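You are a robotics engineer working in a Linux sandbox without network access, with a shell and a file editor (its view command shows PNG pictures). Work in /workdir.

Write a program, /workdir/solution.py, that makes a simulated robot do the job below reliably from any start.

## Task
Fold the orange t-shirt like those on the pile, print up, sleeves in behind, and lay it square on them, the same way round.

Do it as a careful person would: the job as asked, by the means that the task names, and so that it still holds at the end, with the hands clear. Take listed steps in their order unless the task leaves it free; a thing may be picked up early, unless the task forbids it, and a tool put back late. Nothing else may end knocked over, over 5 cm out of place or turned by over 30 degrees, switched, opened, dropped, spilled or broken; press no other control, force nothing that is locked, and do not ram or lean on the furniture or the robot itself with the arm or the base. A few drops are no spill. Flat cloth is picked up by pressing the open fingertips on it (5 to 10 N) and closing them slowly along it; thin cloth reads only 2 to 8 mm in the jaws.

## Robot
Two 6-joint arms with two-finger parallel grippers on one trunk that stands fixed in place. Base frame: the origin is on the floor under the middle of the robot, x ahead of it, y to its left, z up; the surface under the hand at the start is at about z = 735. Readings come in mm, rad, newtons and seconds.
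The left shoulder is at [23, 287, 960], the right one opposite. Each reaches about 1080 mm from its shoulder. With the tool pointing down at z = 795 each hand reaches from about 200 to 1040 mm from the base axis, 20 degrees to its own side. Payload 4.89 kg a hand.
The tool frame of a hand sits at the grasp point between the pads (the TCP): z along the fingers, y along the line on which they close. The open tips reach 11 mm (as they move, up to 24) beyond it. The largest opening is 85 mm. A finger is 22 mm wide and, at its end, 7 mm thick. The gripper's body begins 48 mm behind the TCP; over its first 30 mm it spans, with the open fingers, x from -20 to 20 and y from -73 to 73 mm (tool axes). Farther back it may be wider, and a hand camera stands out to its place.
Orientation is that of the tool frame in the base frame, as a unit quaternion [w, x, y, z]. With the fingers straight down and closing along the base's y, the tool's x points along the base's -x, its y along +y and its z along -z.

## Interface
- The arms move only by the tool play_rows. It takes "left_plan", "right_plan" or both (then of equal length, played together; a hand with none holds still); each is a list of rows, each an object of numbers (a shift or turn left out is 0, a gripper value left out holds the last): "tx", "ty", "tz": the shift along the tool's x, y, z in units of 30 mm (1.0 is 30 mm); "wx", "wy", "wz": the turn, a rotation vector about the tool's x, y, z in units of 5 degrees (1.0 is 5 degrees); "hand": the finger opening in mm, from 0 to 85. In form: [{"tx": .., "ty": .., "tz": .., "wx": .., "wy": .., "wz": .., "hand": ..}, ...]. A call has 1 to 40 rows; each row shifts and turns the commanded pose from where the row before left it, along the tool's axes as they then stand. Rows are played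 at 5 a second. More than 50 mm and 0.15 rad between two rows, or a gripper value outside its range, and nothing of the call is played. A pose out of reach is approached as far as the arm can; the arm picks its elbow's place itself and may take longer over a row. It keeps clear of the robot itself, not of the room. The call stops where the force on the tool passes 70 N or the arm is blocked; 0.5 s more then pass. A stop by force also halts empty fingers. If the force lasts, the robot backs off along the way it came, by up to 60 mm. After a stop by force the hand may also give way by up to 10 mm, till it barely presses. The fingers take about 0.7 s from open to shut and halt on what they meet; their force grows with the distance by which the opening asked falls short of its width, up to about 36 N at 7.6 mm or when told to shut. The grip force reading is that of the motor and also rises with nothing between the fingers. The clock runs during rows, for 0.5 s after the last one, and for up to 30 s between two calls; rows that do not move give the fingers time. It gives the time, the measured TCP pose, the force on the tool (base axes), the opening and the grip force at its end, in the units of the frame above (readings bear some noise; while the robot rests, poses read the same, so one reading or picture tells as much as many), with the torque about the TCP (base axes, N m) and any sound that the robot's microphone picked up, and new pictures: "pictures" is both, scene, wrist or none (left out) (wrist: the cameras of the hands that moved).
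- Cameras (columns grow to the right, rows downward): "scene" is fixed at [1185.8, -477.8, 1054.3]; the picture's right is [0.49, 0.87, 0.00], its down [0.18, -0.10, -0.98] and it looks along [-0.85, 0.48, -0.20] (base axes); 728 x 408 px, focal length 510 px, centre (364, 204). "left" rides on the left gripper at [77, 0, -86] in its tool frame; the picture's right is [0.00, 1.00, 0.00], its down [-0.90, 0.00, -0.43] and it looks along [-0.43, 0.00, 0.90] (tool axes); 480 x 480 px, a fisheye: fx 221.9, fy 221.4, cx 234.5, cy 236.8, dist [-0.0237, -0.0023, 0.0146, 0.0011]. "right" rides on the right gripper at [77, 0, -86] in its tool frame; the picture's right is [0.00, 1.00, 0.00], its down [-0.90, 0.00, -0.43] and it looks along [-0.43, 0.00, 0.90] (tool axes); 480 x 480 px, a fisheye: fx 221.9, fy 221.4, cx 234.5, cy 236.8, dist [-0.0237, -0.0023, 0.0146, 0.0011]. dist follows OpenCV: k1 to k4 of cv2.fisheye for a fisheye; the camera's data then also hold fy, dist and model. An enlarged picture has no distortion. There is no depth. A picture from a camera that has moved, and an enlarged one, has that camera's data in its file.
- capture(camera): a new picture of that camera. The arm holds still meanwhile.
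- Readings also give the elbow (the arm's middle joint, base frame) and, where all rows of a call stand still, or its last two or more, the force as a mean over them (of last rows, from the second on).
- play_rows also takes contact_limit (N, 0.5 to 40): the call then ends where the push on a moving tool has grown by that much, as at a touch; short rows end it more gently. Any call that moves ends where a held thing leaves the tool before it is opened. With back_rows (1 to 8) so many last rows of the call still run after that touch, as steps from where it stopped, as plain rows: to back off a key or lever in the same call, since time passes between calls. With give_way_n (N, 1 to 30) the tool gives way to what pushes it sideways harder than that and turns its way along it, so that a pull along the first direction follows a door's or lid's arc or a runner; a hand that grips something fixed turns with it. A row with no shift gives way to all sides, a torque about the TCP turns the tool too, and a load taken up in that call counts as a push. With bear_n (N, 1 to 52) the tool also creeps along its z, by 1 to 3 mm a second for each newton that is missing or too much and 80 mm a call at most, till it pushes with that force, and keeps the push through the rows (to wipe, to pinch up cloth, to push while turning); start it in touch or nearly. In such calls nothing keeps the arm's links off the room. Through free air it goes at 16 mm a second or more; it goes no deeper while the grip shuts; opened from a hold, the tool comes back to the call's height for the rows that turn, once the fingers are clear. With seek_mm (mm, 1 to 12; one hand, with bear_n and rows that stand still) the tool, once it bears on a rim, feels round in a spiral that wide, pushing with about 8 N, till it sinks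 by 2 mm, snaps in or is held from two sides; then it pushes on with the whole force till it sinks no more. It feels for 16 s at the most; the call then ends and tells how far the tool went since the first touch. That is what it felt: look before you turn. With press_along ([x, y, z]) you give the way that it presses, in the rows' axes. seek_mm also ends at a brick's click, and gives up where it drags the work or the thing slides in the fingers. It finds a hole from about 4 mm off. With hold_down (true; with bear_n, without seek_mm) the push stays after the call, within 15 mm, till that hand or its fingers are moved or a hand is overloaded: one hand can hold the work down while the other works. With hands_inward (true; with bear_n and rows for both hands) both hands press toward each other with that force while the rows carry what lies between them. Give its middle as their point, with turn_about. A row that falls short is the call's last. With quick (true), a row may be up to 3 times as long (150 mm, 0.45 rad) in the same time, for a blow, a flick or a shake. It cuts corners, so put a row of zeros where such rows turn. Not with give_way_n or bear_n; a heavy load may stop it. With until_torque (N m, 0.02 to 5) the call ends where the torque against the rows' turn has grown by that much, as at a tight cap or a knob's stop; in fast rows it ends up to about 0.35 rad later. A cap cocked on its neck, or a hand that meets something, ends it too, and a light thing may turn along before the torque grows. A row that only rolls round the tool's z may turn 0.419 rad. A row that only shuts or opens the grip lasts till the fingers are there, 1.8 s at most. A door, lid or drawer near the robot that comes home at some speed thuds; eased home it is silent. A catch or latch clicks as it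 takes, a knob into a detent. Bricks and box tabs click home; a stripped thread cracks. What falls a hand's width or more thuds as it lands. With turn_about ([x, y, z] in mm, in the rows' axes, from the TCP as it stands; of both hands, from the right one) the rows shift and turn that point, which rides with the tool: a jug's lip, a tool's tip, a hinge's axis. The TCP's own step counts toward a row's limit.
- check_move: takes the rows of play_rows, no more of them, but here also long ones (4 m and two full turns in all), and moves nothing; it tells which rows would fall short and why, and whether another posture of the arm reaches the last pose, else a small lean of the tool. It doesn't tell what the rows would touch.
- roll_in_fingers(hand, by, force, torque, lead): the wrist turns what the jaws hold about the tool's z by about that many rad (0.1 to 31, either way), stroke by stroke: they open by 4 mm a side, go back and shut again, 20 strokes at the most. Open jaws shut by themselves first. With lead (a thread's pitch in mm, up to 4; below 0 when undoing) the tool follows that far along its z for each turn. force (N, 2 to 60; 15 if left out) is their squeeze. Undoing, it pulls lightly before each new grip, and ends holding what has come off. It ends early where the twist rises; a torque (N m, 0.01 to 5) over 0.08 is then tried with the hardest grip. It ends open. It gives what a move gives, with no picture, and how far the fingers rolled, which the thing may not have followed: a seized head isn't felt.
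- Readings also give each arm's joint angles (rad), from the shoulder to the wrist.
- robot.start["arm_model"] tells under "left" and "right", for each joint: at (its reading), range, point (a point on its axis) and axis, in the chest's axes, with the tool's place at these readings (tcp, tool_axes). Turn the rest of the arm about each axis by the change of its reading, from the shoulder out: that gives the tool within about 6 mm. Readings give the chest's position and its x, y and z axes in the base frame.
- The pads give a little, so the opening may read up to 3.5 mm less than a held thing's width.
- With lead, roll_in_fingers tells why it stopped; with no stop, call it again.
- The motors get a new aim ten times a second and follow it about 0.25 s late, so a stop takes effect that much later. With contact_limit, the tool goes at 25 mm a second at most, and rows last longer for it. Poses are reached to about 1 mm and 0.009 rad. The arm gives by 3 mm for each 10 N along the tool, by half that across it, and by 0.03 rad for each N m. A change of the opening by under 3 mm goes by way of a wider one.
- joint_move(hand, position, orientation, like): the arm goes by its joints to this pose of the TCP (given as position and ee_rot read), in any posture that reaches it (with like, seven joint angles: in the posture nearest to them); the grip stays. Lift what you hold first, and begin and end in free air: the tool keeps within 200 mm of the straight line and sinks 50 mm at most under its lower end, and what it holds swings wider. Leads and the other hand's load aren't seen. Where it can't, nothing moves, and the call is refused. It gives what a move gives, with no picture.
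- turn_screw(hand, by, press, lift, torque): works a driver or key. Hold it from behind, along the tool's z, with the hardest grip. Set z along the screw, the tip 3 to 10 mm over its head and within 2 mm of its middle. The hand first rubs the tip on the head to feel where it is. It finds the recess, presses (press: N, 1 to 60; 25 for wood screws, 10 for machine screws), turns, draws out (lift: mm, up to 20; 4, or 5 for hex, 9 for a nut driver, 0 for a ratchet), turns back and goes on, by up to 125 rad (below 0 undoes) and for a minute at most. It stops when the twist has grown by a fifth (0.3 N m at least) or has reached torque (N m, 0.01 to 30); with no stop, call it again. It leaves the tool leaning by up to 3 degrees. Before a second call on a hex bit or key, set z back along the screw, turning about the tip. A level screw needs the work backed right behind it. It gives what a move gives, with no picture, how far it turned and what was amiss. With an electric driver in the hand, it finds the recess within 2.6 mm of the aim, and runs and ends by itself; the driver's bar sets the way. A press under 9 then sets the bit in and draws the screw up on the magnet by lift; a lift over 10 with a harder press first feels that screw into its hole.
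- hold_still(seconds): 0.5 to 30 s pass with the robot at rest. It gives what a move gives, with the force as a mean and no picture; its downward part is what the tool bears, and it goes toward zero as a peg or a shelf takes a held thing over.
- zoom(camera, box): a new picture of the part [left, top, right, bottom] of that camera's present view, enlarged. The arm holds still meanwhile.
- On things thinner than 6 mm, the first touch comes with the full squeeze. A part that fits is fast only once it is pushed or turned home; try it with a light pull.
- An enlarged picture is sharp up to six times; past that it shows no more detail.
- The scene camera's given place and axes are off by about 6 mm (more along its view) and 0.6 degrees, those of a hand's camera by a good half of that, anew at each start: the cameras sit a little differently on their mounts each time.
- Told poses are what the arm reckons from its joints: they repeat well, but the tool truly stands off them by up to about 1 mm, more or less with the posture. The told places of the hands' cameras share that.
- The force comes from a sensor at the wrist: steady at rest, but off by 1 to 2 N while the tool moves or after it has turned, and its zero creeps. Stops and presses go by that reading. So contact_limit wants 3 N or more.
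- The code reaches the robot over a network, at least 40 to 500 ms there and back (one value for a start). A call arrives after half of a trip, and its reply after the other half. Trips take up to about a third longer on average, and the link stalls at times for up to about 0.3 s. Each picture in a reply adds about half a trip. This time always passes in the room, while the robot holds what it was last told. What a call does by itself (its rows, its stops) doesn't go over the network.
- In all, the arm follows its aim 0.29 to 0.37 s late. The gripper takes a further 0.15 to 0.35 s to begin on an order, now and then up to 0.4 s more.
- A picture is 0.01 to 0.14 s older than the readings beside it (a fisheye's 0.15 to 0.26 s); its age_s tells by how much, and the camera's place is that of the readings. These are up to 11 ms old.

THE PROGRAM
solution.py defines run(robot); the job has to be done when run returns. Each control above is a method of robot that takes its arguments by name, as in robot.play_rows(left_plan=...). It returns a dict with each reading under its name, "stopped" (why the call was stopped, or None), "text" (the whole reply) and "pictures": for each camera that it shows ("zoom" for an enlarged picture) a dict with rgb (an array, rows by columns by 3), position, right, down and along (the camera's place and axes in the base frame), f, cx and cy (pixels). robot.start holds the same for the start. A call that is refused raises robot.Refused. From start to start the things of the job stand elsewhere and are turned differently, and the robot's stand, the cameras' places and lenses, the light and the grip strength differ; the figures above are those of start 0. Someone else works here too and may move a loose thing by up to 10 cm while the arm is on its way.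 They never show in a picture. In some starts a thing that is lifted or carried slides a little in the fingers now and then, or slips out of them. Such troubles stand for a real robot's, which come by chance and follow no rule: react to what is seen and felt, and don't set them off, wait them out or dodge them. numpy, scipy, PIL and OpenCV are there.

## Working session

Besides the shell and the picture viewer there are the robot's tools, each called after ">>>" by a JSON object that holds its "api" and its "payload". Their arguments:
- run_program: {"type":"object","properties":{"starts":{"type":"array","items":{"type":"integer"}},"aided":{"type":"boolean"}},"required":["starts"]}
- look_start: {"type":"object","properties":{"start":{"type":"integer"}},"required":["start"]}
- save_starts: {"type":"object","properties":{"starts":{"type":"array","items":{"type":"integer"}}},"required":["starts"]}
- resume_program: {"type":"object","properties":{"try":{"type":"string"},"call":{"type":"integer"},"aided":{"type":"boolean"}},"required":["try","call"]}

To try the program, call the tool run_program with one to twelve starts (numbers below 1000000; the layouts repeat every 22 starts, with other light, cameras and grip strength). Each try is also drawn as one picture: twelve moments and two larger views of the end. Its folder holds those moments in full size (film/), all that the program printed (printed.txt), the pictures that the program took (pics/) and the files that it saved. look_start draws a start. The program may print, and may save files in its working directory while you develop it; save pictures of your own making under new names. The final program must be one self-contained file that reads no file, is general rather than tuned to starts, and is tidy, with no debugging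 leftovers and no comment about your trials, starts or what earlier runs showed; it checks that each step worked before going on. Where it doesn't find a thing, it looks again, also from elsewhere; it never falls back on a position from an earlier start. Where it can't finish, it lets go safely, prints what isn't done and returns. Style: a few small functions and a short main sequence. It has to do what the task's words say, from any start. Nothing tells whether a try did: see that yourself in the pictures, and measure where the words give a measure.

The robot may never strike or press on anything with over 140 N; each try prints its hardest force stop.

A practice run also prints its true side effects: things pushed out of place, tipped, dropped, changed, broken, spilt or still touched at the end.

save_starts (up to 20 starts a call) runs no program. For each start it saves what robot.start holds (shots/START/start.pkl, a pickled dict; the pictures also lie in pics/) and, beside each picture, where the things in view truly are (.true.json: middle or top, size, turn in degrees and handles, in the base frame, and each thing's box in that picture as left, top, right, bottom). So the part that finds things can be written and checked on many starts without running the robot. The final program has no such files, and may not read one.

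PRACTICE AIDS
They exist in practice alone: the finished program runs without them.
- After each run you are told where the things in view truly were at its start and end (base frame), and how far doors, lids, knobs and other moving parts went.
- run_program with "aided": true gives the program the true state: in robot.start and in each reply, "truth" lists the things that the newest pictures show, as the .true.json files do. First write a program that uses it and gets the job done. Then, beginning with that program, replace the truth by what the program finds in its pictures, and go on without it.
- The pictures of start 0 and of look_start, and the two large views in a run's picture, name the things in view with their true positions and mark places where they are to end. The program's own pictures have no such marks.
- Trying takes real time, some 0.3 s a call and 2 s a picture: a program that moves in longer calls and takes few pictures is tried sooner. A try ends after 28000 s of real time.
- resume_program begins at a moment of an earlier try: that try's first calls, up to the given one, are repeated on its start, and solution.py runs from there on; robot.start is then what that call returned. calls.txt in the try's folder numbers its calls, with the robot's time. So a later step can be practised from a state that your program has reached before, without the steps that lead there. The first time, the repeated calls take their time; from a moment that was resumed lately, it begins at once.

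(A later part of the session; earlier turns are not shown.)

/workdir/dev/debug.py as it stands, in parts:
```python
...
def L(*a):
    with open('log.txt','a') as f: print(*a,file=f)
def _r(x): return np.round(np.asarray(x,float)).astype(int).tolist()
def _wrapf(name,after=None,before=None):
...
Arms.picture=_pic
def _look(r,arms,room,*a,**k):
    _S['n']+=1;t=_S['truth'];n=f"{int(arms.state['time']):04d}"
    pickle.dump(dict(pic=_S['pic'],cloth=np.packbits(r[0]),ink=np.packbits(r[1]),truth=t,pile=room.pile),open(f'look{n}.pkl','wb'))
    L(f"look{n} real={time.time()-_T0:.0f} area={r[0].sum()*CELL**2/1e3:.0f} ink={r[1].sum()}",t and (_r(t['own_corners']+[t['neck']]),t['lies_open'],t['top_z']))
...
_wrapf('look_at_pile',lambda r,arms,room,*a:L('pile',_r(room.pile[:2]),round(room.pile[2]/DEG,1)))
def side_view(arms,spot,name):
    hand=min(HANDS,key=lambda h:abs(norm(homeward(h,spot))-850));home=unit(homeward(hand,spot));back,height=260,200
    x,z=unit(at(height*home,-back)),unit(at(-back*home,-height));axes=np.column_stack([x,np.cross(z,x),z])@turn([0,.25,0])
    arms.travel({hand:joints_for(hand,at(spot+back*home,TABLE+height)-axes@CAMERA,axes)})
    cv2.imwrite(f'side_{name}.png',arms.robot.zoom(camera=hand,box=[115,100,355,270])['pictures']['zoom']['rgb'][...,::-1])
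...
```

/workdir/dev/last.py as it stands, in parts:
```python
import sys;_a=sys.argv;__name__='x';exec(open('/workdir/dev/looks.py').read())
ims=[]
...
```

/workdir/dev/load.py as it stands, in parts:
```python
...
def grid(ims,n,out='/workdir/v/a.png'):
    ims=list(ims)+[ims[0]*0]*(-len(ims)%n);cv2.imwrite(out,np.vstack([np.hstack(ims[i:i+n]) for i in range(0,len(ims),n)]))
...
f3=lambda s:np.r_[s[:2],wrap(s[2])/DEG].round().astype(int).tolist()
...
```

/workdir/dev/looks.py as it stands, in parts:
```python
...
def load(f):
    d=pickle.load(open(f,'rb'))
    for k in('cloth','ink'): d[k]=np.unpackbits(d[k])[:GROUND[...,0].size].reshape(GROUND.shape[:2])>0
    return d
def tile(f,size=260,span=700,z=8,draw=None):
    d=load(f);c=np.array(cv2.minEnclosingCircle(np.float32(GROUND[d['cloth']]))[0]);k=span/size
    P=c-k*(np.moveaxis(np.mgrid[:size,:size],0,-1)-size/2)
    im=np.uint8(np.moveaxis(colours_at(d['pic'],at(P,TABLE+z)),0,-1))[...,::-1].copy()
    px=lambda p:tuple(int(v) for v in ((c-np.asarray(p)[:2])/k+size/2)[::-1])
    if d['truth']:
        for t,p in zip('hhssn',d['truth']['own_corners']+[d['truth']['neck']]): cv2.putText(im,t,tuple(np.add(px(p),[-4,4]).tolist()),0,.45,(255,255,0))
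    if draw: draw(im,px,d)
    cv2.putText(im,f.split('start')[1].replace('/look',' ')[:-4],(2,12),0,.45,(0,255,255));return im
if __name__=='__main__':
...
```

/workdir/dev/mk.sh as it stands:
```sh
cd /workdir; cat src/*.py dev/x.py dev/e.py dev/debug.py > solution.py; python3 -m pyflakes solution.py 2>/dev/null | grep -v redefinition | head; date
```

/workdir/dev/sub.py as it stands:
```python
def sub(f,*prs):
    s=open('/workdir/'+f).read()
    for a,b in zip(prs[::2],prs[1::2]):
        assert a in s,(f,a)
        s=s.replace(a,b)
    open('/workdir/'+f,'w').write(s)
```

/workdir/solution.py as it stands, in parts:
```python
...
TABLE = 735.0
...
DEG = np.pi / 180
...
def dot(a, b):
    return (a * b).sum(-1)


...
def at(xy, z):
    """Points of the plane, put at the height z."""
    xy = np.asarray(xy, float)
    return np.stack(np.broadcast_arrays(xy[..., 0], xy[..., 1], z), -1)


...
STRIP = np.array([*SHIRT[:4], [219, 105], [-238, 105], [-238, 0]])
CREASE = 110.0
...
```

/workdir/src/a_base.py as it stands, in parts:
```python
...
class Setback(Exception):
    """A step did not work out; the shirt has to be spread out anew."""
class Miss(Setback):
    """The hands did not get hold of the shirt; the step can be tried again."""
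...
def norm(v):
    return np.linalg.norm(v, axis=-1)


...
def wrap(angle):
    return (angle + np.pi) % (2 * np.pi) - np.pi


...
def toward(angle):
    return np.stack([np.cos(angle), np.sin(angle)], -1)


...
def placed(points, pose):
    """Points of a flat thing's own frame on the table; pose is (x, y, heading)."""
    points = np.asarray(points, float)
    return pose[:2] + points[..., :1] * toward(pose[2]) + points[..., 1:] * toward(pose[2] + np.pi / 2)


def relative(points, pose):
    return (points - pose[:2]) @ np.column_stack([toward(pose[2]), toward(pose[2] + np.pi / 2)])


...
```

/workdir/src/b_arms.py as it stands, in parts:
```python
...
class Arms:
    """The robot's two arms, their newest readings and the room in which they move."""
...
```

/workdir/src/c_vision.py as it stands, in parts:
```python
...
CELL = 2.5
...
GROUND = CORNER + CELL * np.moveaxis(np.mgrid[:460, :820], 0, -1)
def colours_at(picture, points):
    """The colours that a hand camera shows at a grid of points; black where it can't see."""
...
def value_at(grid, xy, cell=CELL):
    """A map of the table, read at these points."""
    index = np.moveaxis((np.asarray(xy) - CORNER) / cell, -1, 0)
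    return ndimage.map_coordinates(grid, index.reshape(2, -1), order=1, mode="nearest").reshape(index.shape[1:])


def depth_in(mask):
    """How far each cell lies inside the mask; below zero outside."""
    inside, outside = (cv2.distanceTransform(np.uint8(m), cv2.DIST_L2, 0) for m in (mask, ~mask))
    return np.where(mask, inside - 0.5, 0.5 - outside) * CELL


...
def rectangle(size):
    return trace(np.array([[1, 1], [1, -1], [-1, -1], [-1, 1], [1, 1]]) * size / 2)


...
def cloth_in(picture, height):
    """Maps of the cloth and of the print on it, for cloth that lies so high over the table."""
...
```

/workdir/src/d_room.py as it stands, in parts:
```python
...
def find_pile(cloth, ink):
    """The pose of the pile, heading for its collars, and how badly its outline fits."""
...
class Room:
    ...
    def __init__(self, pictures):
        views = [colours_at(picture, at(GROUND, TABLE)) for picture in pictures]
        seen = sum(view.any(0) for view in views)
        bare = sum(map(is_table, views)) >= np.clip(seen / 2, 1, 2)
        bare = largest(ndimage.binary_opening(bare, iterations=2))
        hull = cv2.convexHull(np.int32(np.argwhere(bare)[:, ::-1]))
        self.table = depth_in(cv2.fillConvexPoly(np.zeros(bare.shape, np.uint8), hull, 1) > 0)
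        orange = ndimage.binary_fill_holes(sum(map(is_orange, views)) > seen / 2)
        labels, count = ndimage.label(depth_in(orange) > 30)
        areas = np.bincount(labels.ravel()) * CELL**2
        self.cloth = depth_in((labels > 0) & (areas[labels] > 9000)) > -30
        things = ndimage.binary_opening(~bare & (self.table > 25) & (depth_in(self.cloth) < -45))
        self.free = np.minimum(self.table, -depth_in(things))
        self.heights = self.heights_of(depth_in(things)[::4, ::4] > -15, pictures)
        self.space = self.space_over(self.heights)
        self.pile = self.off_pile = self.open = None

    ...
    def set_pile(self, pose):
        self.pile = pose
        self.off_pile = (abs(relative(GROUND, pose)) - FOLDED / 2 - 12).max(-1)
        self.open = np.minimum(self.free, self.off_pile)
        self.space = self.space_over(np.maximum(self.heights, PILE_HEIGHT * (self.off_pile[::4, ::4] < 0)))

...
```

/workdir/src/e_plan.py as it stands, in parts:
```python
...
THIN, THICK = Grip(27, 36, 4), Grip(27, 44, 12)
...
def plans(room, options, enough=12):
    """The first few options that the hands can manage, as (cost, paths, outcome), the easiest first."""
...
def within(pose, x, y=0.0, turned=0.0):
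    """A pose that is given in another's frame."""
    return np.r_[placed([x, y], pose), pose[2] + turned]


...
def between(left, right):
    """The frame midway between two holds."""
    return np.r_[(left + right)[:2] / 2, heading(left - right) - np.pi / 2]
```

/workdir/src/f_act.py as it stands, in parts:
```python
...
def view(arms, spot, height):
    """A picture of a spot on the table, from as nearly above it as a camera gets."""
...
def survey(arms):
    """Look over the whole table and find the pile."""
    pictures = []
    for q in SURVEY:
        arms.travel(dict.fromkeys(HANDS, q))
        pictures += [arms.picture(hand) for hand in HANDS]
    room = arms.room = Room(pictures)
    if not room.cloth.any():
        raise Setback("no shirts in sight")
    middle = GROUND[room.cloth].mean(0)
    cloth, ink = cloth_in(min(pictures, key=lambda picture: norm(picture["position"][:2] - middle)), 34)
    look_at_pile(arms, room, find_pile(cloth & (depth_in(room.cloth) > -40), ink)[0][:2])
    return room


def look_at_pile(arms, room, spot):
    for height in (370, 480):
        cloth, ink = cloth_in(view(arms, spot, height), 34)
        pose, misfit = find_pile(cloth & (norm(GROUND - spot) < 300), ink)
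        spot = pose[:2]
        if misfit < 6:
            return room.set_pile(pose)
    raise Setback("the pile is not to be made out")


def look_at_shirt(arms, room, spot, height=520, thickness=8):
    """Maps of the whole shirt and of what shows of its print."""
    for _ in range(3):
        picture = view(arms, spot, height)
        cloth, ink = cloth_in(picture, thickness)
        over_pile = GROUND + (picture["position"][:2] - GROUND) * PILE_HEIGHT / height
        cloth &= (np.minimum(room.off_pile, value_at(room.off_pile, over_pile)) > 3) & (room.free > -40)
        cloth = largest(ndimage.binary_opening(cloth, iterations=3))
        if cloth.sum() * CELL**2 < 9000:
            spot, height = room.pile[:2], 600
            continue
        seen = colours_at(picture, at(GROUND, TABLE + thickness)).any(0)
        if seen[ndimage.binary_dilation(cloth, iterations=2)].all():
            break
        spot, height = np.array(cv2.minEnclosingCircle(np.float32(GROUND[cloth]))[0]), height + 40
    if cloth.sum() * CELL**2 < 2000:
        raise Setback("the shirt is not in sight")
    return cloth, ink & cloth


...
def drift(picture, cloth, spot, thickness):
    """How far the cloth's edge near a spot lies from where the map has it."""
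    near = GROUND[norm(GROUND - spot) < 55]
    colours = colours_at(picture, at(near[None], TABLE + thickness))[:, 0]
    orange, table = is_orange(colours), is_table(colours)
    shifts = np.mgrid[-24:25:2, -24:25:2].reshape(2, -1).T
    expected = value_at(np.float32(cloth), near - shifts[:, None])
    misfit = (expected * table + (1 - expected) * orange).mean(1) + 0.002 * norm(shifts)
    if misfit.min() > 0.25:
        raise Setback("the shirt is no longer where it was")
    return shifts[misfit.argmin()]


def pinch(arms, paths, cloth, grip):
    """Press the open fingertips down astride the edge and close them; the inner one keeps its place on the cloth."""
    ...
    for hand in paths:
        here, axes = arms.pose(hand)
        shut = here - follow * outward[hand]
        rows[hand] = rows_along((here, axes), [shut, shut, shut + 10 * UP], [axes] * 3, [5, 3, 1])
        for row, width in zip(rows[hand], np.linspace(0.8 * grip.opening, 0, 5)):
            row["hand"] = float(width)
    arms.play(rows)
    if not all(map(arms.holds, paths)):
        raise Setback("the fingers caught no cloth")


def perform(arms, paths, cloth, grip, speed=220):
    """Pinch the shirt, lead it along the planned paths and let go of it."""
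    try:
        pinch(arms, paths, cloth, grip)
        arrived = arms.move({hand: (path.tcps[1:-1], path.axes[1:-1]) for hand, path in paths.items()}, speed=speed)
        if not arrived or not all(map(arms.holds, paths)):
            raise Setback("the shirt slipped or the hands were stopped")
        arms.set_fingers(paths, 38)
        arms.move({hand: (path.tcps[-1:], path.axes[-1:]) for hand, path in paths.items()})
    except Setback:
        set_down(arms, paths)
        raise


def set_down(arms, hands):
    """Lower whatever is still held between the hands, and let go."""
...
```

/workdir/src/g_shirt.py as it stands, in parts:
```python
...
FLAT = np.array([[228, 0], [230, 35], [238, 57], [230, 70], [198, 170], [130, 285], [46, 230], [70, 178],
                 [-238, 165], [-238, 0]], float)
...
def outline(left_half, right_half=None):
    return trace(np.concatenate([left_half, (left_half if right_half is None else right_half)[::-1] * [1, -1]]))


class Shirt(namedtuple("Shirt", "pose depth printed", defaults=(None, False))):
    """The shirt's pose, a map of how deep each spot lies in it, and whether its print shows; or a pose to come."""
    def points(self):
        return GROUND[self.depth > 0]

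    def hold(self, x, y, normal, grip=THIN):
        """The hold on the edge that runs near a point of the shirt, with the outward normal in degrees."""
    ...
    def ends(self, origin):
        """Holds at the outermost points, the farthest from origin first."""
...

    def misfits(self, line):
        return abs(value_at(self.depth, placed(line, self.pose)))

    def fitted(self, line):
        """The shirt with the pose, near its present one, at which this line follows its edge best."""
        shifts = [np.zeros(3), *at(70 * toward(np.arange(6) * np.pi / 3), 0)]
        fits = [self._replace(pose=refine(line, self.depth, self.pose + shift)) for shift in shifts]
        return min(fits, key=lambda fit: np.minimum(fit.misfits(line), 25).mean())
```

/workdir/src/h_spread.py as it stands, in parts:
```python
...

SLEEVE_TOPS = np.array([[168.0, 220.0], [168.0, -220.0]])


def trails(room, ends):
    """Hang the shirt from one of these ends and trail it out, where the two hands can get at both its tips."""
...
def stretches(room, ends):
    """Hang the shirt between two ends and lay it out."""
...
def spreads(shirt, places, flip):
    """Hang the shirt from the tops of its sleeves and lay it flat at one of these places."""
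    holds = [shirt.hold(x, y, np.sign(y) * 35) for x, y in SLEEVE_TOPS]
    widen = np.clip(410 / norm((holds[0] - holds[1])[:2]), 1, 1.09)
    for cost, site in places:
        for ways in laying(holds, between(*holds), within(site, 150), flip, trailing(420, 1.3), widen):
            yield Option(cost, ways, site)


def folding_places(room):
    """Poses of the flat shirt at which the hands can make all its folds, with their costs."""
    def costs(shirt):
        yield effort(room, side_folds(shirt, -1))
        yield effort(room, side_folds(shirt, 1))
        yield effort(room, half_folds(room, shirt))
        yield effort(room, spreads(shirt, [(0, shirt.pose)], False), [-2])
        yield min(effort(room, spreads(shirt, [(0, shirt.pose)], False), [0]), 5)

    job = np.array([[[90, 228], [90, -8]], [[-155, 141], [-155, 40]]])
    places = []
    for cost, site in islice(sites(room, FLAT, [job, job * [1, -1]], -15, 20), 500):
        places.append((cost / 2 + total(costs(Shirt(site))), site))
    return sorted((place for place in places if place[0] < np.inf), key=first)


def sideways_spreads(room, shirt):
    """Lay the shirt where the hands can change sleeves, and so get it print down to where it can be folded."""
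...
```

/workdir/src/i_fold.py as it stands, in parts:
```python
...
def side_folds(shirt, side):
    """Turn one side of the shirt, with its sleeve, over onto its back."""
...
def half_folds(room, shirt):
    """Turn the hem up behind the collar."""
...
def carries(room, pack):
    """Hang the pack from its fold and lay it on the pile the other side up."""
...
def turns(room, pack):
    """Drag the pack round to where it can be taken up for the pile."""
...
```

```bash
cd /workdir; python3 - <<'E'
exec(open('/workdir/dev/sub.py').read())
sub('src/f_act.py','''def look_at_shirt(arms, room, spot, height=520, thickness=8):
    """Maps of the whole shirt and of what shows of its print."""
''','''def look_at_shirt(arms, pose, height=520, thickness=8):
    """The shirt, which is expected at about this pose."""
    room, spot = arms.room, pose[:2]
''','    return cloth, ink & cloth\n','    return Shirt(pose, depth_in(cloth), (ink & cloth).sum() * CELL**2 > 1500)\n',
'look_at_pile(arms, room, find_pile(cloth & (depth_in(room.cloth) > -40), ink)[0][:2])\n    return room\n','look_at_pile(arms, find_pile(cloth & (depth_in(room.cloth) > -40), ink)[0][:2])\n',
'def look_at_pile(arms, room, spot):','def look_at_pile(arms, spot):','return room.set_pile(pose)','return arms.room.set_pile(pose)',
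'raise Setback("the shirt is no longer','raise Miss("the shirt is no longer','raise Setback("the fingers caught','raise Miss("the fingers caught',
'''def perform(arms, paths, cloth, grip, speed=220):
    """Pinch the shirt, lead it along the planned paths and let go of it."""
    try:
        pinch(arms, paths, cloth, grip)
''','''def perform(arms, shirt, choices, grip=THIN, speed=220):
    """Pinch the shirt, lead it along the easiest of the plans and let go; tell where it should now lie."""
    if not choices:
        raise Setback("the hands can't get there")
    _, paths, outcome = choices[0]
    try:
        pinch(arms, paths, shirt.depth > 0, grip)
''','''        set_down(arms, paths)
        raise
''','''        set_down(arms, paths)
        raise
    return outcome
''')
sub('src/d_room.py','self.pile = self.off_pile = self.open = None','self.pile = self.off_pile = self.open = self.places = None')
sub('src/h_spread.py','key=first)\n\n\ndef sideways','key=first)[:60]\n\n\ndef sideways')
E
cat > src/j_steps.py <<'E'
# ---------------------------------------------------------------- the steps of the job

def persist(step, *arguments):
    """Carry out a step; where the hands miss the shirt, look again and have another go."""
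    for _ in range(3):
        try:
            return step(*arguments)
        except Miss as miss:
            print("Looking again:", miss)
    return step(*arguments)


def recognise(arms, pose, line, thickness, tolerance):
    """The shirt, which the step before should have left with this outline."""
    shirt = look_at_shirt(arms, pose, 460, thickness).fitted(line)
    if np.percentile(shirt.misfits(line), 90) > tolerance:
        raise Setback("the shirt doesn't lie as it should")
    return shirt


def draw_out(arms, pose, tip):
    """Trail the shirt out from the end that is farthest from the tip held last, or stretch it once it is long enough.

    Tells where the shirt lies then and, unless it was stretched, where its held tip lies.
    """
    room, shirt = arms.room, look_at_shirt(arms, pose)
    middle = shirt.points().mean(0)
    if tip is not None:
        near = max(shirt.ends(middle), key=lambda end: dot(end[:2], toward(tip[2])))
        for far in shirt.ends(near)[:2]:
            choices = plans(room, stretches(room, [near, far])) if norm((far - near)[:2]) > 435 else []
            if choices:
                return within(perform(arms, shirt, choices), -150), None
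    tip = perform(arms, shirt, plans(room, trails(room, shirt.ends(middle if tip is None else near))))
    return within(tip, -240), tip


def open_up(arms, pose):
    """Get the heap lying so that its sleeves can be told; tell the shirt's pose."""
    tip = None
    for _ in range(5):
        pose, tip = persist(draw_out, arms, pose, tip)
        if tip is None:
            return find_sleeves(look_at_shirt(arms, pose))
    raise Setback("the shirt doesn't come open")


def find_sleeves(shirt):
    """The pose and outline of a shirt that was stretched between a sleeve and either the other or a corner of the hem."""
    guesses = [(within(shirt.pose, 20), outline(FLAT)),
               (within(shirt.pose, 150, -45, 141 * DEG), outline(FLAT[:9], FLAT[:6])),
               (within(shirt.pose, 150, 45, -141 * DEG), outline(FLAT[:6], FLAT[:9]))]
    fits = [(shirt._replace(pose=pose).fitted(line), line) for pose, line in guesses]
    shirt, line = min(fits, key=lambda fit: np.minimum(fit[0].misfits(fit[1]), 40).mean())
    return shirt.pose, line


def ready_to_fold(room, shirt):
    line = outline(FLAT)
    misfits, body = shirt.misfits(line), abs(line[:, 1]) < 178
    return (not shirt.printed and misfits[body].max() < 24 and misfits.max() < 45 and
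            all(plans(room, folds, 1) for folds in (side_folds(shirt, 1), side_folds(shirt, -1), half_folds(room, shirt))))


def spread(arms, pose, line):
    """Lay the shirt out by its sleeves, unless it is ready to be folded; tell its pose and whether it was."""
    room, shirt = arms.room, recognise(arms, pose, line, 5, 70)
    if ready_to_fold(room, shirt):
        return shirt.pose, True
    choices = plans(room, spreads(shirt, room.places, shirt.printed)) or plans(room, sideways_spreads(room, shirt), 6)
    return perform(arms, shirt, choices), False


def lay_flat(arms, pose, line):
    for _ in range(5):
        pose, ready = persist(spread, arms, pose, line)
        if ready:
            return pose
        line = outline(FLAT)
    raise Setback("the shirt won't lie flat")


def fold_side(arms, pose, line, side):
    shirt = recognise(arms, pose, line, 6, 30)
    return perform(arms, shirt, plans(arms.room, side_folds(shirt, side)))


def fold_in_half(arms, pose):
    shirt = recognise(arms, pose, outline(STRIP), 10, 25)
    return perform(arms, shirt, plans(arms.room, half_folds(arms.room, shirt)), THICK)


def deliver(arms, pose):
    """Carry the pack to the pile, after turning it round if need be."""
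    room, pack = arms.room, recognise(arms, pose, outline(PACK), 15, 25)
    choices = plans(room, carries(room, pack)) or plans(room, turns(room, pack))
    return perform(arms, pack, choices, THICK, 150)


def fold_and_stack(arms, pose):
    pose = lay_flat(arms, *open_up(arms, pose))
    pose = persist(fold_side, arms, pose, outline(FLAT), 1)
    pose = persist(fold_side, arms, pose, outline(STRIP, FLAT), -1)
    pose = persist(fold_in_half, arms, pose)
    for _ in range(3):
        look_at_pile(arms, arms.room.pile[:2])
        pose = persist(deliver, arms, pose)
        if pose is arms.room.pile:
            return


def run(robot):
    arms = Arms(robot)
    survey(arms)
    room = arms.room
    room.places = folding_places(room)
    pose = at(GROUND[room.cloth & (room.off_pile > 20)].mean(0), 0)
    for _ in range(2):
        try:
            fold_and_stack(arms, pose)
            break
        except Setback as setback:
            print("Starting over:", setback)
            pose = room.places[0][1]
E
cat > dev/x.py <<'E'
def pile_pic(arms):
    room=arms.room
    pic=view(arms,room.pile[:2],400);P=placed(np.moveaxis(np.mgrid[200:-200:-1,200:-200:-1],0,-1),room.pile)
    im=np.uint8(np.moveaxis(colours_at(pic,at(P,TABLE+55)),0,-1))[...,::-1].copy();cv2.rectangle(im,(93,78),(307,322),(255,255,0));cv2.imwrite('side_top.png',im);L(_S['truth'])
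    pickle.dump(dict(pic=pic,pile=room.pile,truth=_S['truth']),open('final.pkl','wb'))
    side_view(arms,room.pile[:2],'z')
E
cat > dev/e.py <<'E'
_fs=fold_and_stack
def fold_and_stack(arms,pose):
    CREASE[1,1]=(95,85,75)[int(abs(arms.room.pile[1])//7)%3];STRIP[5,1]=CREASE[1,1]-3;L('CREASE',CREASE[:,1])
    pickle.dump(dict(table=np.packbits(arms.room.table>0),free=np.packbits(arms.room.free>0),heights=arms.room.heights,pile=arms.room.pile,places=arms.room.places),open('room.pkl','wb'))
    _fs(arms,pose);pile_pic(arms)
E
python3 - <<'E'
exec(open('/workdir/dev/sub.py').read())
s=open('/workdir/dev/debug.py').read()
a=s.index('def _look(');b=s.index('def side_view')
s=s[:a]+'''def _f3(s): return _r([s[0],s[1],wrap(s[2])/DEG])
def _look(r,arms,*a,**k):
    _S['n']+=1;t=_S['truth'];n=f"{int(arms.state['time']):04d}"
    ink=cloth_in(_S['pic'],8)[1]&(r.depth>0)
    _S['look']=(f'look{n}.pkl',dict(pic=_S['pic'],cloth=np.packbits(r.depth>0),ink=np.packbits(ink),truth=t,pile=arms.room.pile,pose=r.pose));_save()
    L(f"look{n} real={time.time()-_T0:.0f} area={(r.depth>0).sum()*CELL**2/1e3:.0f} ink={ink.sum()}",t and (t['lies_open'],t['top_z']))
    if time.time()-_T0>globals().get('LIMIT',3000): raise RuntimeError('time')
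def _save(**k): _S['look'][1].update(k);pickle.dump(_S['look'][1],open(_S['look'][0],'wb'))
_wrapf('look_at_shirt',_look)
_fit=Shirt.fitted
def _fitted(self,line):
    r=_fit(self,line);m=r.misfits(line);L('   fit',_f3(self.pose),'->',_f3(r.pose),'mean/p90/body/max',_r([m.mean(),np.percentile(m,90),m[abs(line[:,1])<178].max(),m.max()]));_save(line=placed(line,r.pose));return r
Shirt.fitted=_fitted
def _perf(arms,shirt,ch,*a,**k):
    import sys
    if not ch: return
    _save(ways={h:p.way for h,p in ch[0][1].items()})
    L(f"  {sys._getframe(2).f_code.co_name} t={arms.state['time']:.0f} cpu={time.process_time():.0f} cost={ch[0][0]:.1f} to {_f3(ch[0][2])}",*[f"{h[0]}{_r(p.way[0,:2])} tilt {_r(np.arccos(-p.axes[[0,-2],2,2].clip(-1,1))/DEG)}" for h,p in ch[0][1].items()])
_wrapf('drift',lambda r,*a:norm(r)>7 and L('   drift',r))
_wrapf('pinch',lambda r,arms,paths,*a:L('   pinched',[arms.state[h+'_width'] for h in paths]))
_wrapf('perform',None,_perf)
for _n in ('recognise','open_up','lay_flat','fold_and_stack'): _wrapf(_n)
_wrapf('look_at_pile',lambda r,arms,*a:L('pile',_f3(arms.room.pile)))
'''+s[b:]
open('/workdir/dev/debug.py','w').write(s)
sub('dev/looks.py',"    if draw: draw(im,px,d)\n","""    if 'line' in d:
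        for p in d['line']: cv2.circle(im,px(p),0,(255,255,255))
    for w in d.get('ways',{}).values(): cv2.line(im,px(w[0]),px(w[0,:2]+27*toward(w[0,3])),(255,0,0),2)
    if draw: draw(im,px,d)
""")
E
cat > /tmp/f5.py <<'E'
__name__='x';exec(open('/workdir/dev/looks.py').read())
import re
ims=[]
for s in (0,1,3,4,7,10,12,15):
    D=f'/workdir/runs/024_start{s}';f=sorted(glob.glob(D+'/look*.pkl'))[3];d=load(f)
    g=[l for l in open(D+'/log.txt') if l.startswith('  go')][2:4];A,B=[np.array(eval(re.search(r'to (\[.*?\])',l)[1]),float) for l in g]
    site=between(A,B)
    if relative(GROUND[d['cloth']].mean(0),site)[0]>0: site=between(B,A)
    sh=Shirt(within(site,-150),depth_in(d['cloth']));pose,line=find_sleeves(sh);sh=sh._replace(pose=pose)
    print(s,f3(np.r_[relative(pose[:2],within(site,-150)),pose[2]-site[2]]),np.percentile(sh.misfits(line),[50,90]).round())
    def draw(im,px,d):
        for p in placed(line,pose): cv2.circle(im,px(p),1,(255,255,255))
        for x,y in SLEEVE_TOPS:
            try: h=sh.hold(x,y,np.sign(y)*35);cv2.line(im,px(h),px(within(h,27)),(255,0,0),2)
            except Setback: pass
    ims.append(tile(f,380,750,8,draw))
grid(ims,4)
E
python3 /tmp/f5.py; sh dev/mk.sh
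```

```text
0 [136, 60, -152] [33. 96.]
1 [90, -9, 139] [11. 40.]
3 [27, -3, -126] [138. 306.]
4 [69, -25, -143] [ 54. 179.]
7 [71, 3, -142] [ 32. 116.]
10 [57, 37, -147] [ 27. 139.]
12 [112, 15, -137] [ 9. 65.]
15 [87, 306, -144] [136. 283.]
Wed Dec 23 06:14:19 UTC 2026
```

View /workdir/v/a.png

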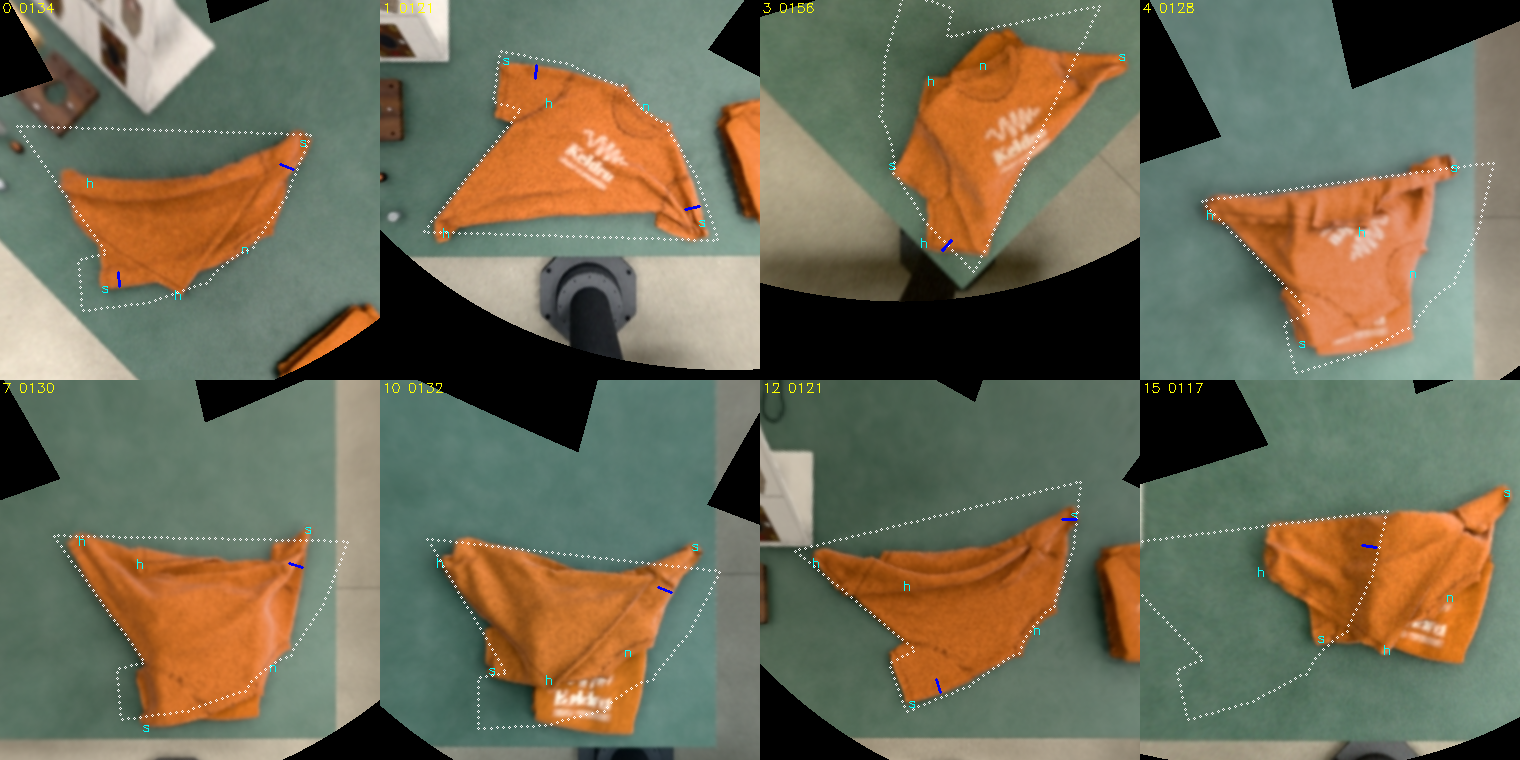

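```bash
cd /workdir; python3 - <<'E'
exec(open('/workdir/dev/sub.py').read())
sub('src/g_shirt.py','''    def misfits(self, line):''','''    def sleeve_top(self, side):
        """The hold on a sleeve's upper edge, a hand's width from its tip."""
        if self.depth is None:
            return self.hold(168, 220 * side, 35 * side)
        points = self.points()
        tip = points[(relative(points, self.pose) @ [0.4, side]).argmax()]
        angles = self.pose[2] - side * np.arange(0, 180, 2) * DEG
        angle = angles[(value_at(self.depth, tip + 75 * toward(angles)) > 0).argmax()]
        return within(np.r_[tip + 75 * toward(angle), angle + side * 95 * DEG], -THIN.bite)

    def misfits(self, line):''')
sub('src/h_spread.py','''SLEEVE_TOPS = np.array([[168.0, 220.0], [168.0, -220.0]])


''','','[shirt.hold(x, y, np.sign(y) * 35) for x, y in SLEEVE_TOPS]','[shirt.sleeve_top(1), shirt.sleeve_top(-1)]')
s=open('src/j_steps.py').read()
a=s.index('def find_sleeves');b=s.index('def ready_to_fold')
s=s[:a]+'''def find_sleeves(shirt):
    """The pose of a shirt that was stretched between a sleeve and either the other one or a corner of the hem."""
    points = shirt.points()
    if len(points) * CELL**2 > 145000:
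        return shirt.pose
    x, y = relative(points, shirt.pose).T
    low = points[x < 0.75 * x.min() + 0.25 * x.max()]
    pairs = []
    for side in (1, -1):
        held = points[(x + side * y).argmax()]
        pairs.append([low[norm(low - held).argmax()], held][::side])
    return within(between(*max(pairs, key=lambda pair: norm(pair[0] - pair[1]))), -120)


'''+s[b:]
open('src/j_steps.py','w').write(s)
sub('src/j_steps.py','def spread(arms, pose, line):','def spread(arms, pose):','''recognise(arms, pose, line, 5, 70)
    if ready_to_fold(room, shirt):
        return shirt.pose, True
''','''look_at_shirt(arms, pose, 500, 5)
    flat = shirt.fitted(outline(FLAT))
    if ready_to_fold(room, flat):
        return flat.pose, True
    if not 310 < norm((shirt.sleeve_top(1) - shirt.sleeve_top(-1))[:2]) < 470:
        raise Setback("the sleeves are not to be made out")
''','def lay_flat(arms, pose, line):','def lay_flat(arms, pose):','persist(spread, arms, pose, line)','persist(spread, arms, pose)','        line = outline(FLAT)\n    raise','    raise','*open_up(arms, pose)','open_up(arms, pose)')
sub('../tmp/f5.py','pose,line=find_sleeves(sh)','pose=find_sleeves(sh);line=outline(FLAT)','for x,y in SLEEVE_TOPS','for y in (1,-1)','sh.hold(x,y,np.sign(y)*35)','sh.sleeve_top(y)')
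E
python3 /tmp/f5.py; sh dev/mk.sh
```

```text
0 [154, 39, -153] [ 31. 253.]
1 [96, -17, 140] [ 14. 186.]
3 [86, -71, -112] [119. 245.]
4 [183, -7, 158] [ 56. 265.]
7 [149, -17, 155] [ 38. 246.]
10 [130, 38, -150] [ 50. 227.]
12 [95, 15, -140] [ 20. 183.]
15 [102, 194, -126] [112. 194.]
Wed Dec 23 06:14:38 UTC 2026
```

View /workdir/v/a.png

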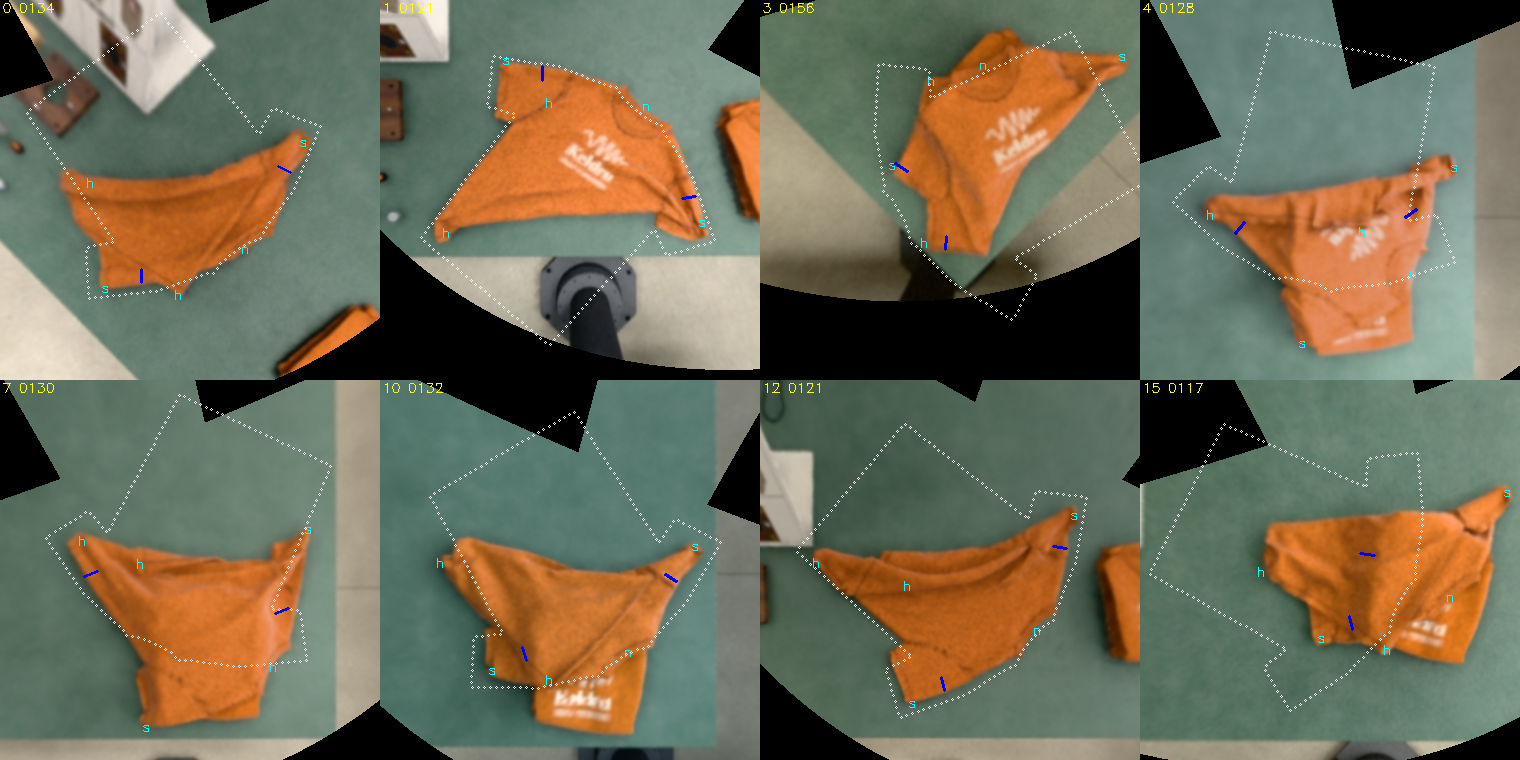

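>>> {"api": "run_program", "payload": {"starts": [0,1,2,4,6,7,8,10,12,15,18,21], "aided": true}}

```text
start 0: the program ran to its end; ended at 409 s after 135 calls; force stops 0; side effects: none; picture: runs/039_start0/film.png
truly, at the start (base frame, mm): orange t-shirt middle [796.0, -135.0, 765.0], its own corners (two of the hem, then the upper outer ends) [[747.0, -71.0, 737.0], [770.0, -151.0, 740.0], [735.0, -196.0, 736.0], [806.0, -30.0, 736.0]], the middle of its top edge [860.0, -214.0, 744.0], 17% lying open; folded orange t-shirt middle [584.0, -417.0, 766.0], turned -143.0 degrees; folded orange t-shirt middle [587.0, -426.0, 745.0], turned -145.0 degrees
truly, at the end (base frame, mm): orange t-shirt middle [832.0, -177.0, 741.0], its own corners (two of the hem, then the upper outer ends) [[563.0, -260.0, 763.0], [670.0, 8.0, 737.0], [997.0, -3.0, 736.0], [863.0, -435.0, 754.0]], the middle of its top edge [897.0, -171.0, 741.0], 79% lying open
Starting over: the hands can't get there
Starting over: the hands can't get there

start 1: the program ran to its end; ended at 433 s after 162 calls; force stops 0; side effects: none; picture: runs/039_start1/film.png
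truly, at the start (base frame, mm): orange t-shirt middle [661.0, -32.0, 765.0], its own corners (two of the hem, then the upper outer ends) [[583.0, -13.0, 737.0], [651.0, -61.0, 740.0], [652.0, -117.0, 736.0], [603.0, 56.0, 736.0]], the middle of its top edge [761.0, -53.0, 744.0], 18% lying open; folded orange t-shirt middle [654.0, -336.0, 766.0], turned -76.0 degrees; folded orange t-shirt middle [664.0, -323.0, 745.0], turned -79.0 degrees; aluminium knob middle [540.0, 420.0, 743.0], turned -90.0 degrees; copper dome tweeter middle [615.0, 450.0, 744.0], turned -90.0 degrees; felt damper middle [615.0, 510.0, 755.0], turned -90.0 degrees; walnut front plate middle [745.0, 470.0, 745.0], turned -88.0 degrees; leaflet middle [939.0, 530.0, 868.0], turned -90.0 degrees
truly, at the end (base frame, mm): orange t-shirt middle [770.0, -12.0, 740.0], its own corners (two of the hem, then the upper outer ends) [[503.0, -150.0, 737.0], [564.0, 190.0, 742.0], [852.0, 237.0, 739.0], [852.0, -252.0, 736.0]], the middle of its top edge [955.0, -25.0, 737.0], 86% lying open; folded orange t-shirt middle [664.0, -323.0, 745.0], turned -79.0 degrees; folded orange t-shirt middle [654.0, -336.0, 766.0], turned -76.0 degrees; walnut front plate middle [745.0, 470.0, 745.0], turned -88.0 degrees; leaflet middle [939.0, 530.0, 868.0], turned -90.0 degrees; copper dome tweeter middle [615.0, 450.0, 744.0], turned -90.0 degrees; felt damper middle [615.0, 510.0, 755.0], turned -90.0 degrees; aluminium knob middle [540.0, 420.0, 743.0], turned -90.0 degrees
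Starting over: an arm was stopped on its way
Starting over: the shirt won't lie flat

start 2: the program ran to its end; ended at 356 s after 143 calls; force stops 0; side effects: none; picture: runs/039_start2/film.png
truly, at the start (base frame, mm): orange t-shirt middle [781.0, 8.0, 765.0], its own corners (two of the hem, then the upper outer ends) [[740.0, 77.0, 737.0], [752.0, -5.0, 740.0], [712.0, -45.0, 736.0], [804.0, 110.0, 736.0]], the middle of its top edge [834.0, -79.0, 744.0], 18% lying open; folded orange t-shirt middle [593.0, -234.0, 766.0], turned -120.0 degrees; folded orange t-shirt middle [609.0, -232.0, 745.0], turned -122.0 degrees
truly, at the end (base frame, mm): orange t-shirt middle [934.0, -15.0, 740.0], its own corners (two of the hem, then the upper outer ends) [[686.0, -164.0, 765.0], [701.0, 159.0, 737.0], [1067.0, 212.0, 736.0], [1030.0, -203.0, 736.0]], the middle of its top edge [1009.0, -15.0, 741.0], 81% lying open
Starting over: the hands can't get there
Starting over: the sleeves are not to be made out

start 4: the program ran to its end; ended at 426 s after 156 calls; force stops 0; side effects: none; picture: runs/039_start4/film.png
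truly, at the start (base frame, mm): orange t-shirt middle [498.0, 18.0, 765.0], its own corners (two of the hem, then the upper outer ends) [[420.0, 36.0, 737.0], [488.0, -11.0, 740.0], [490.0, -68.0, 736.0], [439.0, 105.0, 736.0]], the middle of its top edge [598.0, -2.0, 744.0], 18% lying open; leaflet middle [739.0, 530.0, 868.0], turned -90.0 degrees; folded orange t-shirt middle [479.0, -273.0, 766.0], turned -79.0 degrees; walnut front plate middle [545.0, 470.0, 745.0], turned -88.0 degrees; folded orange t-shirt middle [490.0, -261.0, 745.0], turned -82.0 degrees; copper dome tweeter middle [415.0, 450.0, 744.0], turned -90.0 degrees; felt damper middle [415.0, 510.0, 755.0], turned -90.0 degrees; aluminium knob middle [340.0, 420.0, 743.0], turned -90.0 degrees
truly, at the end (base frame, mm): orange t-shirt middle [457.0, 113.0, 742.0], its own corners (two of the hem, then the upper outer ends) [[567.0, 188.0, 747.0], [452.0, 394.0, 744.0], [705.0, 131.0, 742.0], [351.0, -118.0, 742.0]], the middle of its top edge [505.0, -72.0, 737.0], 63% lying open
Starting over: the shirt won't lie flat
Starting over: the sleeves are not to be made out

start 6: the program ran to its end; ended at 593 s after 224 calls; force stops 0; side effects: none; picture: runs/039_start6/film.png
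truly, at the start (base frame, mm): orange t-shirt middle [790.0, 231.0, 765.0], its own corners (two of the hem, then the upper outer ends) [[725.0, 278.0, 737.0], [769.0, 208.0, 740.0], [748.0, 156.0, 736.0], [771.0, 334.0, 736.0]], the middle of its top edge [873.0, 172.0, 744.0], 18% lying open; folded orange t-shirt middle [518.0, -22.0, 766.0], turned -136.0 degrees; folded orange t-shirt middle [526.0, -27.0, 745.0], turned -139.0 degrees
truly, at the end (base frame, mm): orange t-shirt middle [771.0, 191.0, 740.0], its own corners (two of the hem, then the upper outer ends) [[1004.0, -1.0, 745.0], [688.0, -84.0, 746.0], [488.0, 230.0, 737.0], [927.0, 340.0, 736.0]], the middle of its top edge [714.0, 355.0, 737.0], 89% lying open; aluminium knob middle [962.0, 622.0, 743.0], turned -135.0 degrees; copper dome tweeter middle [1036.0, 590.0, 744.0], turned -135.0 degrees; walnut front plate middle [1142.0, 512.0, 745.0], turned -133.0 degrees; felt damper middle [1078.0, 633.0, 755.0], turned -135.0 degrees; folded orange t-shirt middle [518.0, -22.0, 766.0], turned -136.0 degrees; folded orange t-shirt middle [526.0, -27.0, 745.0], turned -139.0 degrees; leaflet middle [1321.0, 418.0, 868.0], turned -135.0 degrees; birch driver board middle [1255.0, 626.0, 743.0], turned -137.0 degrees
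Starting over: the shirt won't lie flat
Starting over: the shirt won't lie flat

start 7: the program ran to its end; ended at 469 s after 182 calls; force stops 0; side effects: none; picture: runs/039_start7/film.png
truly, at the start (base frame, mm): orange t-shirt middle [770.0, 67.0, 765.0], its own corners (two of the hem, then the upper outer ends) [[690.0, 76.0, 737.0], [762.0, 37.0, 740.0], [770.0, -20.0, 736.0], [702.0, 147.0, 736.0]], the middle of its top edge [871.0, 56.0, 744.0], 18% lying open; folded orange t-shirt middle [721.0, -161.0, 766.0], turned -90.0 degrees; folded orange t-shirt middle [730.0, -158.0, 745.0], turned -93.0 degrees; aluminium knob middle [640.0, 520.0, 743.0], turned -90.0 degrees; copper dome tweeter middle [715.0, 550.0, 744.0], turned -90.0 degrees; felt damper middle [715.0, 610.0, 755.0], turned -90.0 degrees
truly, at the end (base frame, mm): orange t-shirt middle [871.0, 90.0, 739.0], its own corners (two of the hem, then the upper outer ends) [[587.0, 1.0, 745.0], [683.0, 315.0, 744.0], [1044.0, 305.0, 736.0], [881.0, -135.0, 736.0]], the middle of its top edge [1072.0, 27.0, 737.0], 90% lying open; folded orange t-shirt middle [730.0, -158.0, 745.0], turned -93.0 degrees; folded orange t-shirt middle [721.0, -161.0, 766.0], turned -90.0 degrees; leaflet middle [1039.0, 630.0, 868.0], turned -90.0 degrees; walnut front plate middle [845.0, 570.0, 745.0], turned -88.0 degrees
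Starting over: the hands can't get there
Starting over: the shirt won't lie flat

start 8: the program ran to its end; ended at 558 s after 230 calls; force stops 0; side effects: none; picture: runs/039_start8/film.png
truly, at the start (base frame, mm): orange t-shirt middle [489.0, 542.0, 765.0], its own corners (two of the hem, then the upper outer ends) [[417.0, 577.0, 737.0], [473.0, 516.0, 740.0], [461.0, 460.0, 736.0], [452.0, 640.0, 736.0]], the middle of its top edge [582.0, 499.0, 744.0], 18% lying open; folded orange t-shirt middle [470.0, 191.0, 766.0], turned -72.0 degrees; folded orange t-shirt middle [479.0, 205.0, 745.0], turned -75.0 degrees
truly, at the end (base frame, mm): orange t-shirt middle [760.0, 339.0, 740.0], its own corners (two of the hem, then the upper outer ends) [[945.0, 111.0, 737.0], [607.0, 83.0, 737.0], [526.0, 382.0, 742.0], [1007.0, 488.0, 744.0]], the middle of its top edge [738.0, 517.0, 737.0], 87% lying open; folded orange t-shirt middle [479.0, 205.0, 745.0], turned -75.0 degrees; folded orange t-shirt middle [470.0, 191.0, 766.0], turned -72.0 degrees
Starting over: the shirt slipped or the hands were stopped
Starting over: the shirt won't lie flat

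start 10: the program ran to its end; ended at 455 s after 169 calls; force stops 0; side effects: none; picture: runs/039_start10/film.png
truly, at the start (base frame, mm): orange t-shirt middle [617.0, 392.0, 765.0], its own corners (two of the hem, then the upper outer ends) [[546.0, 432.0, 737.0], [598.0, 367.0, 740.0], [584.0, 313.0, 736.0], [585.0, 492.0, 736.0]], the middle of its top edge [706.0, 344.0, 744.0], 18% lying open; folded orange t-shirt middle [517.0, 187.0, 766.0], turned -96.0 degrees; folded orange t-shirt middle [527.0, 185.0, 745.0], turned -98.0 degrees; aluminium knob middle [440.0, 870.0, 743.0], turned -90.0 degrees; copper dome tweeter middle [515.0, 900.0, 744.0], turned -90.0 degrees
truly, at the end (base frame, mm): orange t-shirt middle [944.0, 274.0, 743.0], its own corners (two of the hem, then the upper outer ends) [[1004.0, -8.0, 737.0], [787.0, 211.0, 749.0], [1000.0, 489.0, 754.0], [743.0, 218.0, 741.0]], the middle of its top edge [917.0, 439.0, 737.0], 56% lying open
Starting over: the shirt won't lie flat
Starting over: the hands can't get there

start 12: the program ran to its end; ended at 494 s after 161 calls; force stops 0; side effects: none; picture: runs/039_start12/film.png
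truly, at the start (base frame, mm): orange t-shirt middle [795.0, -36.0, 765.0], its own corners (two of the hem, then the upper outer ends) [[716.0, -23.0, 737.0], [787.0, -65.0, 740.0], [792.0, -122.0, 736.0], [732.0, 48.0, 736.0]], the middle of its top edge [896.0, -51.0, 744.0], 18% lying open; aluminium knob middle [640.0, 420.0, 743.0], turned -90.0 degrees; copper dome tweeter middle [715.0, 450.0, 744.0], turned -90.0 degrees; felt damper middle [715.0, 510.0, 755.0], turned -90.0 degrees; folded orange t-shirt middle [831.0, -369.0, 766.0], turned -83.0 degrees; folded orange t-shirt middle [843.0, -359.0, 745.0], turned -85.0 degrees; walnut front plate middle [845.0, 470.0, 745.0], turned -88.0 degrees
truly, at the end (base frame, mm): orange t-shirt middle [755.0, -14.0, 741.0], its own corners (two of the hem, then the upper outer ends) [[1031.0, 87.0, 750.0], [924.0, -235.0, 743.0], [633.0, -242.0, 743.0], [674.0, 210.0, 736.0]], the middle of its top edge [579.0, 12.0, 737.0], 81% lying open
Starting over: the shirt slipped or the hands were stopped
Starting over: the sleeves are not to be made out

start 15: the program ran to its end; ended at 405 s after 172 calls; force stops 0; side effects: none; picture: runs/039_start15/film.png
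truly, at the start (base frame, mm): orange t-shirt middle [670.0, 10.0, 765.0], its own corners (two of the hem, then the upper outer ends) [[596.0, 40.0, 737.0], [656.0, -17.0, 740.0], [648.0, -73.0, 736.0], [626.0, 106.0, 736.0]], the middle of its top edge [765.0, -26.0, 744.0], 18% lying open; folded orange t-shirt middle [797.0, -209.0, 766.0], turned -105.0 degrees; folded orange t-shirt middle [807.0, -211.0, 745.0], turned -107.0 degrees; aluminium knob middle [590.0, 470.0, 743.0], turned -90.0 degrees; copper dome tweeter middle [665.0, 500.0, 744.0], turned -90.0 degrees
truly, at the end (base frame, mm): orange t-shirt middle [841.0, 139.0, 742.0], its own corners (two of the hem, then the upper outer ends) [[536.0, 140.0, 740.0], [740.0, -80.0, 754.0], [1066.0, 15.0, 763.0], [799.0, 410.0, 736.0]], the middle of its top edge [982.0, 205.0, 737.0], 78% lying open
Starting over: the shirt won't lie flat
Starting over: the hands can't get there

start 18: the program ran to its end; ended at 419 s after 136 calls; force stops 0; side effects: none; picture: runs/039_start18/film.png
truly, at the start (base frame, mm): orange t-shirt middle [776.0, 64.0, 765.0], its own corners (two of the hem, then the upper outer ends) [[735.0, 133.0, 737.0], [748.0, 52.0, 740.0], [708.0, 12.0, 736.0], [799.0, 167.0, 736.0]], the middle of its top edge [830.0, -23.0, 744.0], 17% lying open; folded orange t-shirt middle [558.0, -104.0, 766.0], turned -140.0 degrees; folded orange t-shirt middle [564.0, -112.0, 745.0], turned -142.0 degrees
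truly, at the end (base frame, mm): orange t-shirt middle [931.0, 99.0, 741.0], its own corners (two of the hem, then the upper outer ends) [[677.0, 229.0, 737.0], [723.0, -96.0, 746.0], [1097.0, -127.0, 752.0], [953.0, 333.0, 750.0]], the middle of its top edge [980.0, 106.0, 743.0], 78% lying open
Starting over: the hands can't get there
Starting over: the hands can't get there

start 21: the program ran to its end; ended at 529 s after 190 calls; force stops 0; side effects: none; picture: runs/039_start21/film.png
truly, at the start (base frame, mm): orange t-shirt middle [801.0, -36.0, 765.0], its own corners (two of the hem, then the upper outer ends) [[728.0, -2.0, 737.0], [785.0, -63.0, 740.0], [774.0, -118.0, 736.0], [763.0, 61.0, 736.0]], the middle of its top edge [894.0, -78.0, 744.0], 18% lying open; aluminium knob middle [640.0, 420.0, 743.0], turned -90.0 degrees; copper dome tweeter middle [715.0, 450.0, 744.0], turned -90.0 degrees; felt damper middle [715.0, 510.0, 755.0], turned -90.0 degrees
truly, at the end (base frame, mm): orange t-shirt middle [904.0, 25.0, 742.0], its own corners (two of the hem, then the upper outer ends) [[900.0, -63.0, 737.0], [1000.0, -229.0, 737.0], [667.0, -91.0, 747.0], [987.0, 284.0, 742.0]], the middle of its top edge [781.0, 168.0, 737.0], 69% lying open; walnut front plate middle [845.0, 470.0, 745.0], turned -88.0 degrees; leaflet middle [1039.0, 530.0, 868.0], turned -90.0 degrees; birch driver board middle [845.0, 630.0, 743.0], turned -92.0 degrees
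Starting over: the sleeves are not to be made out
Starting over: the shirt won't lie flat
```

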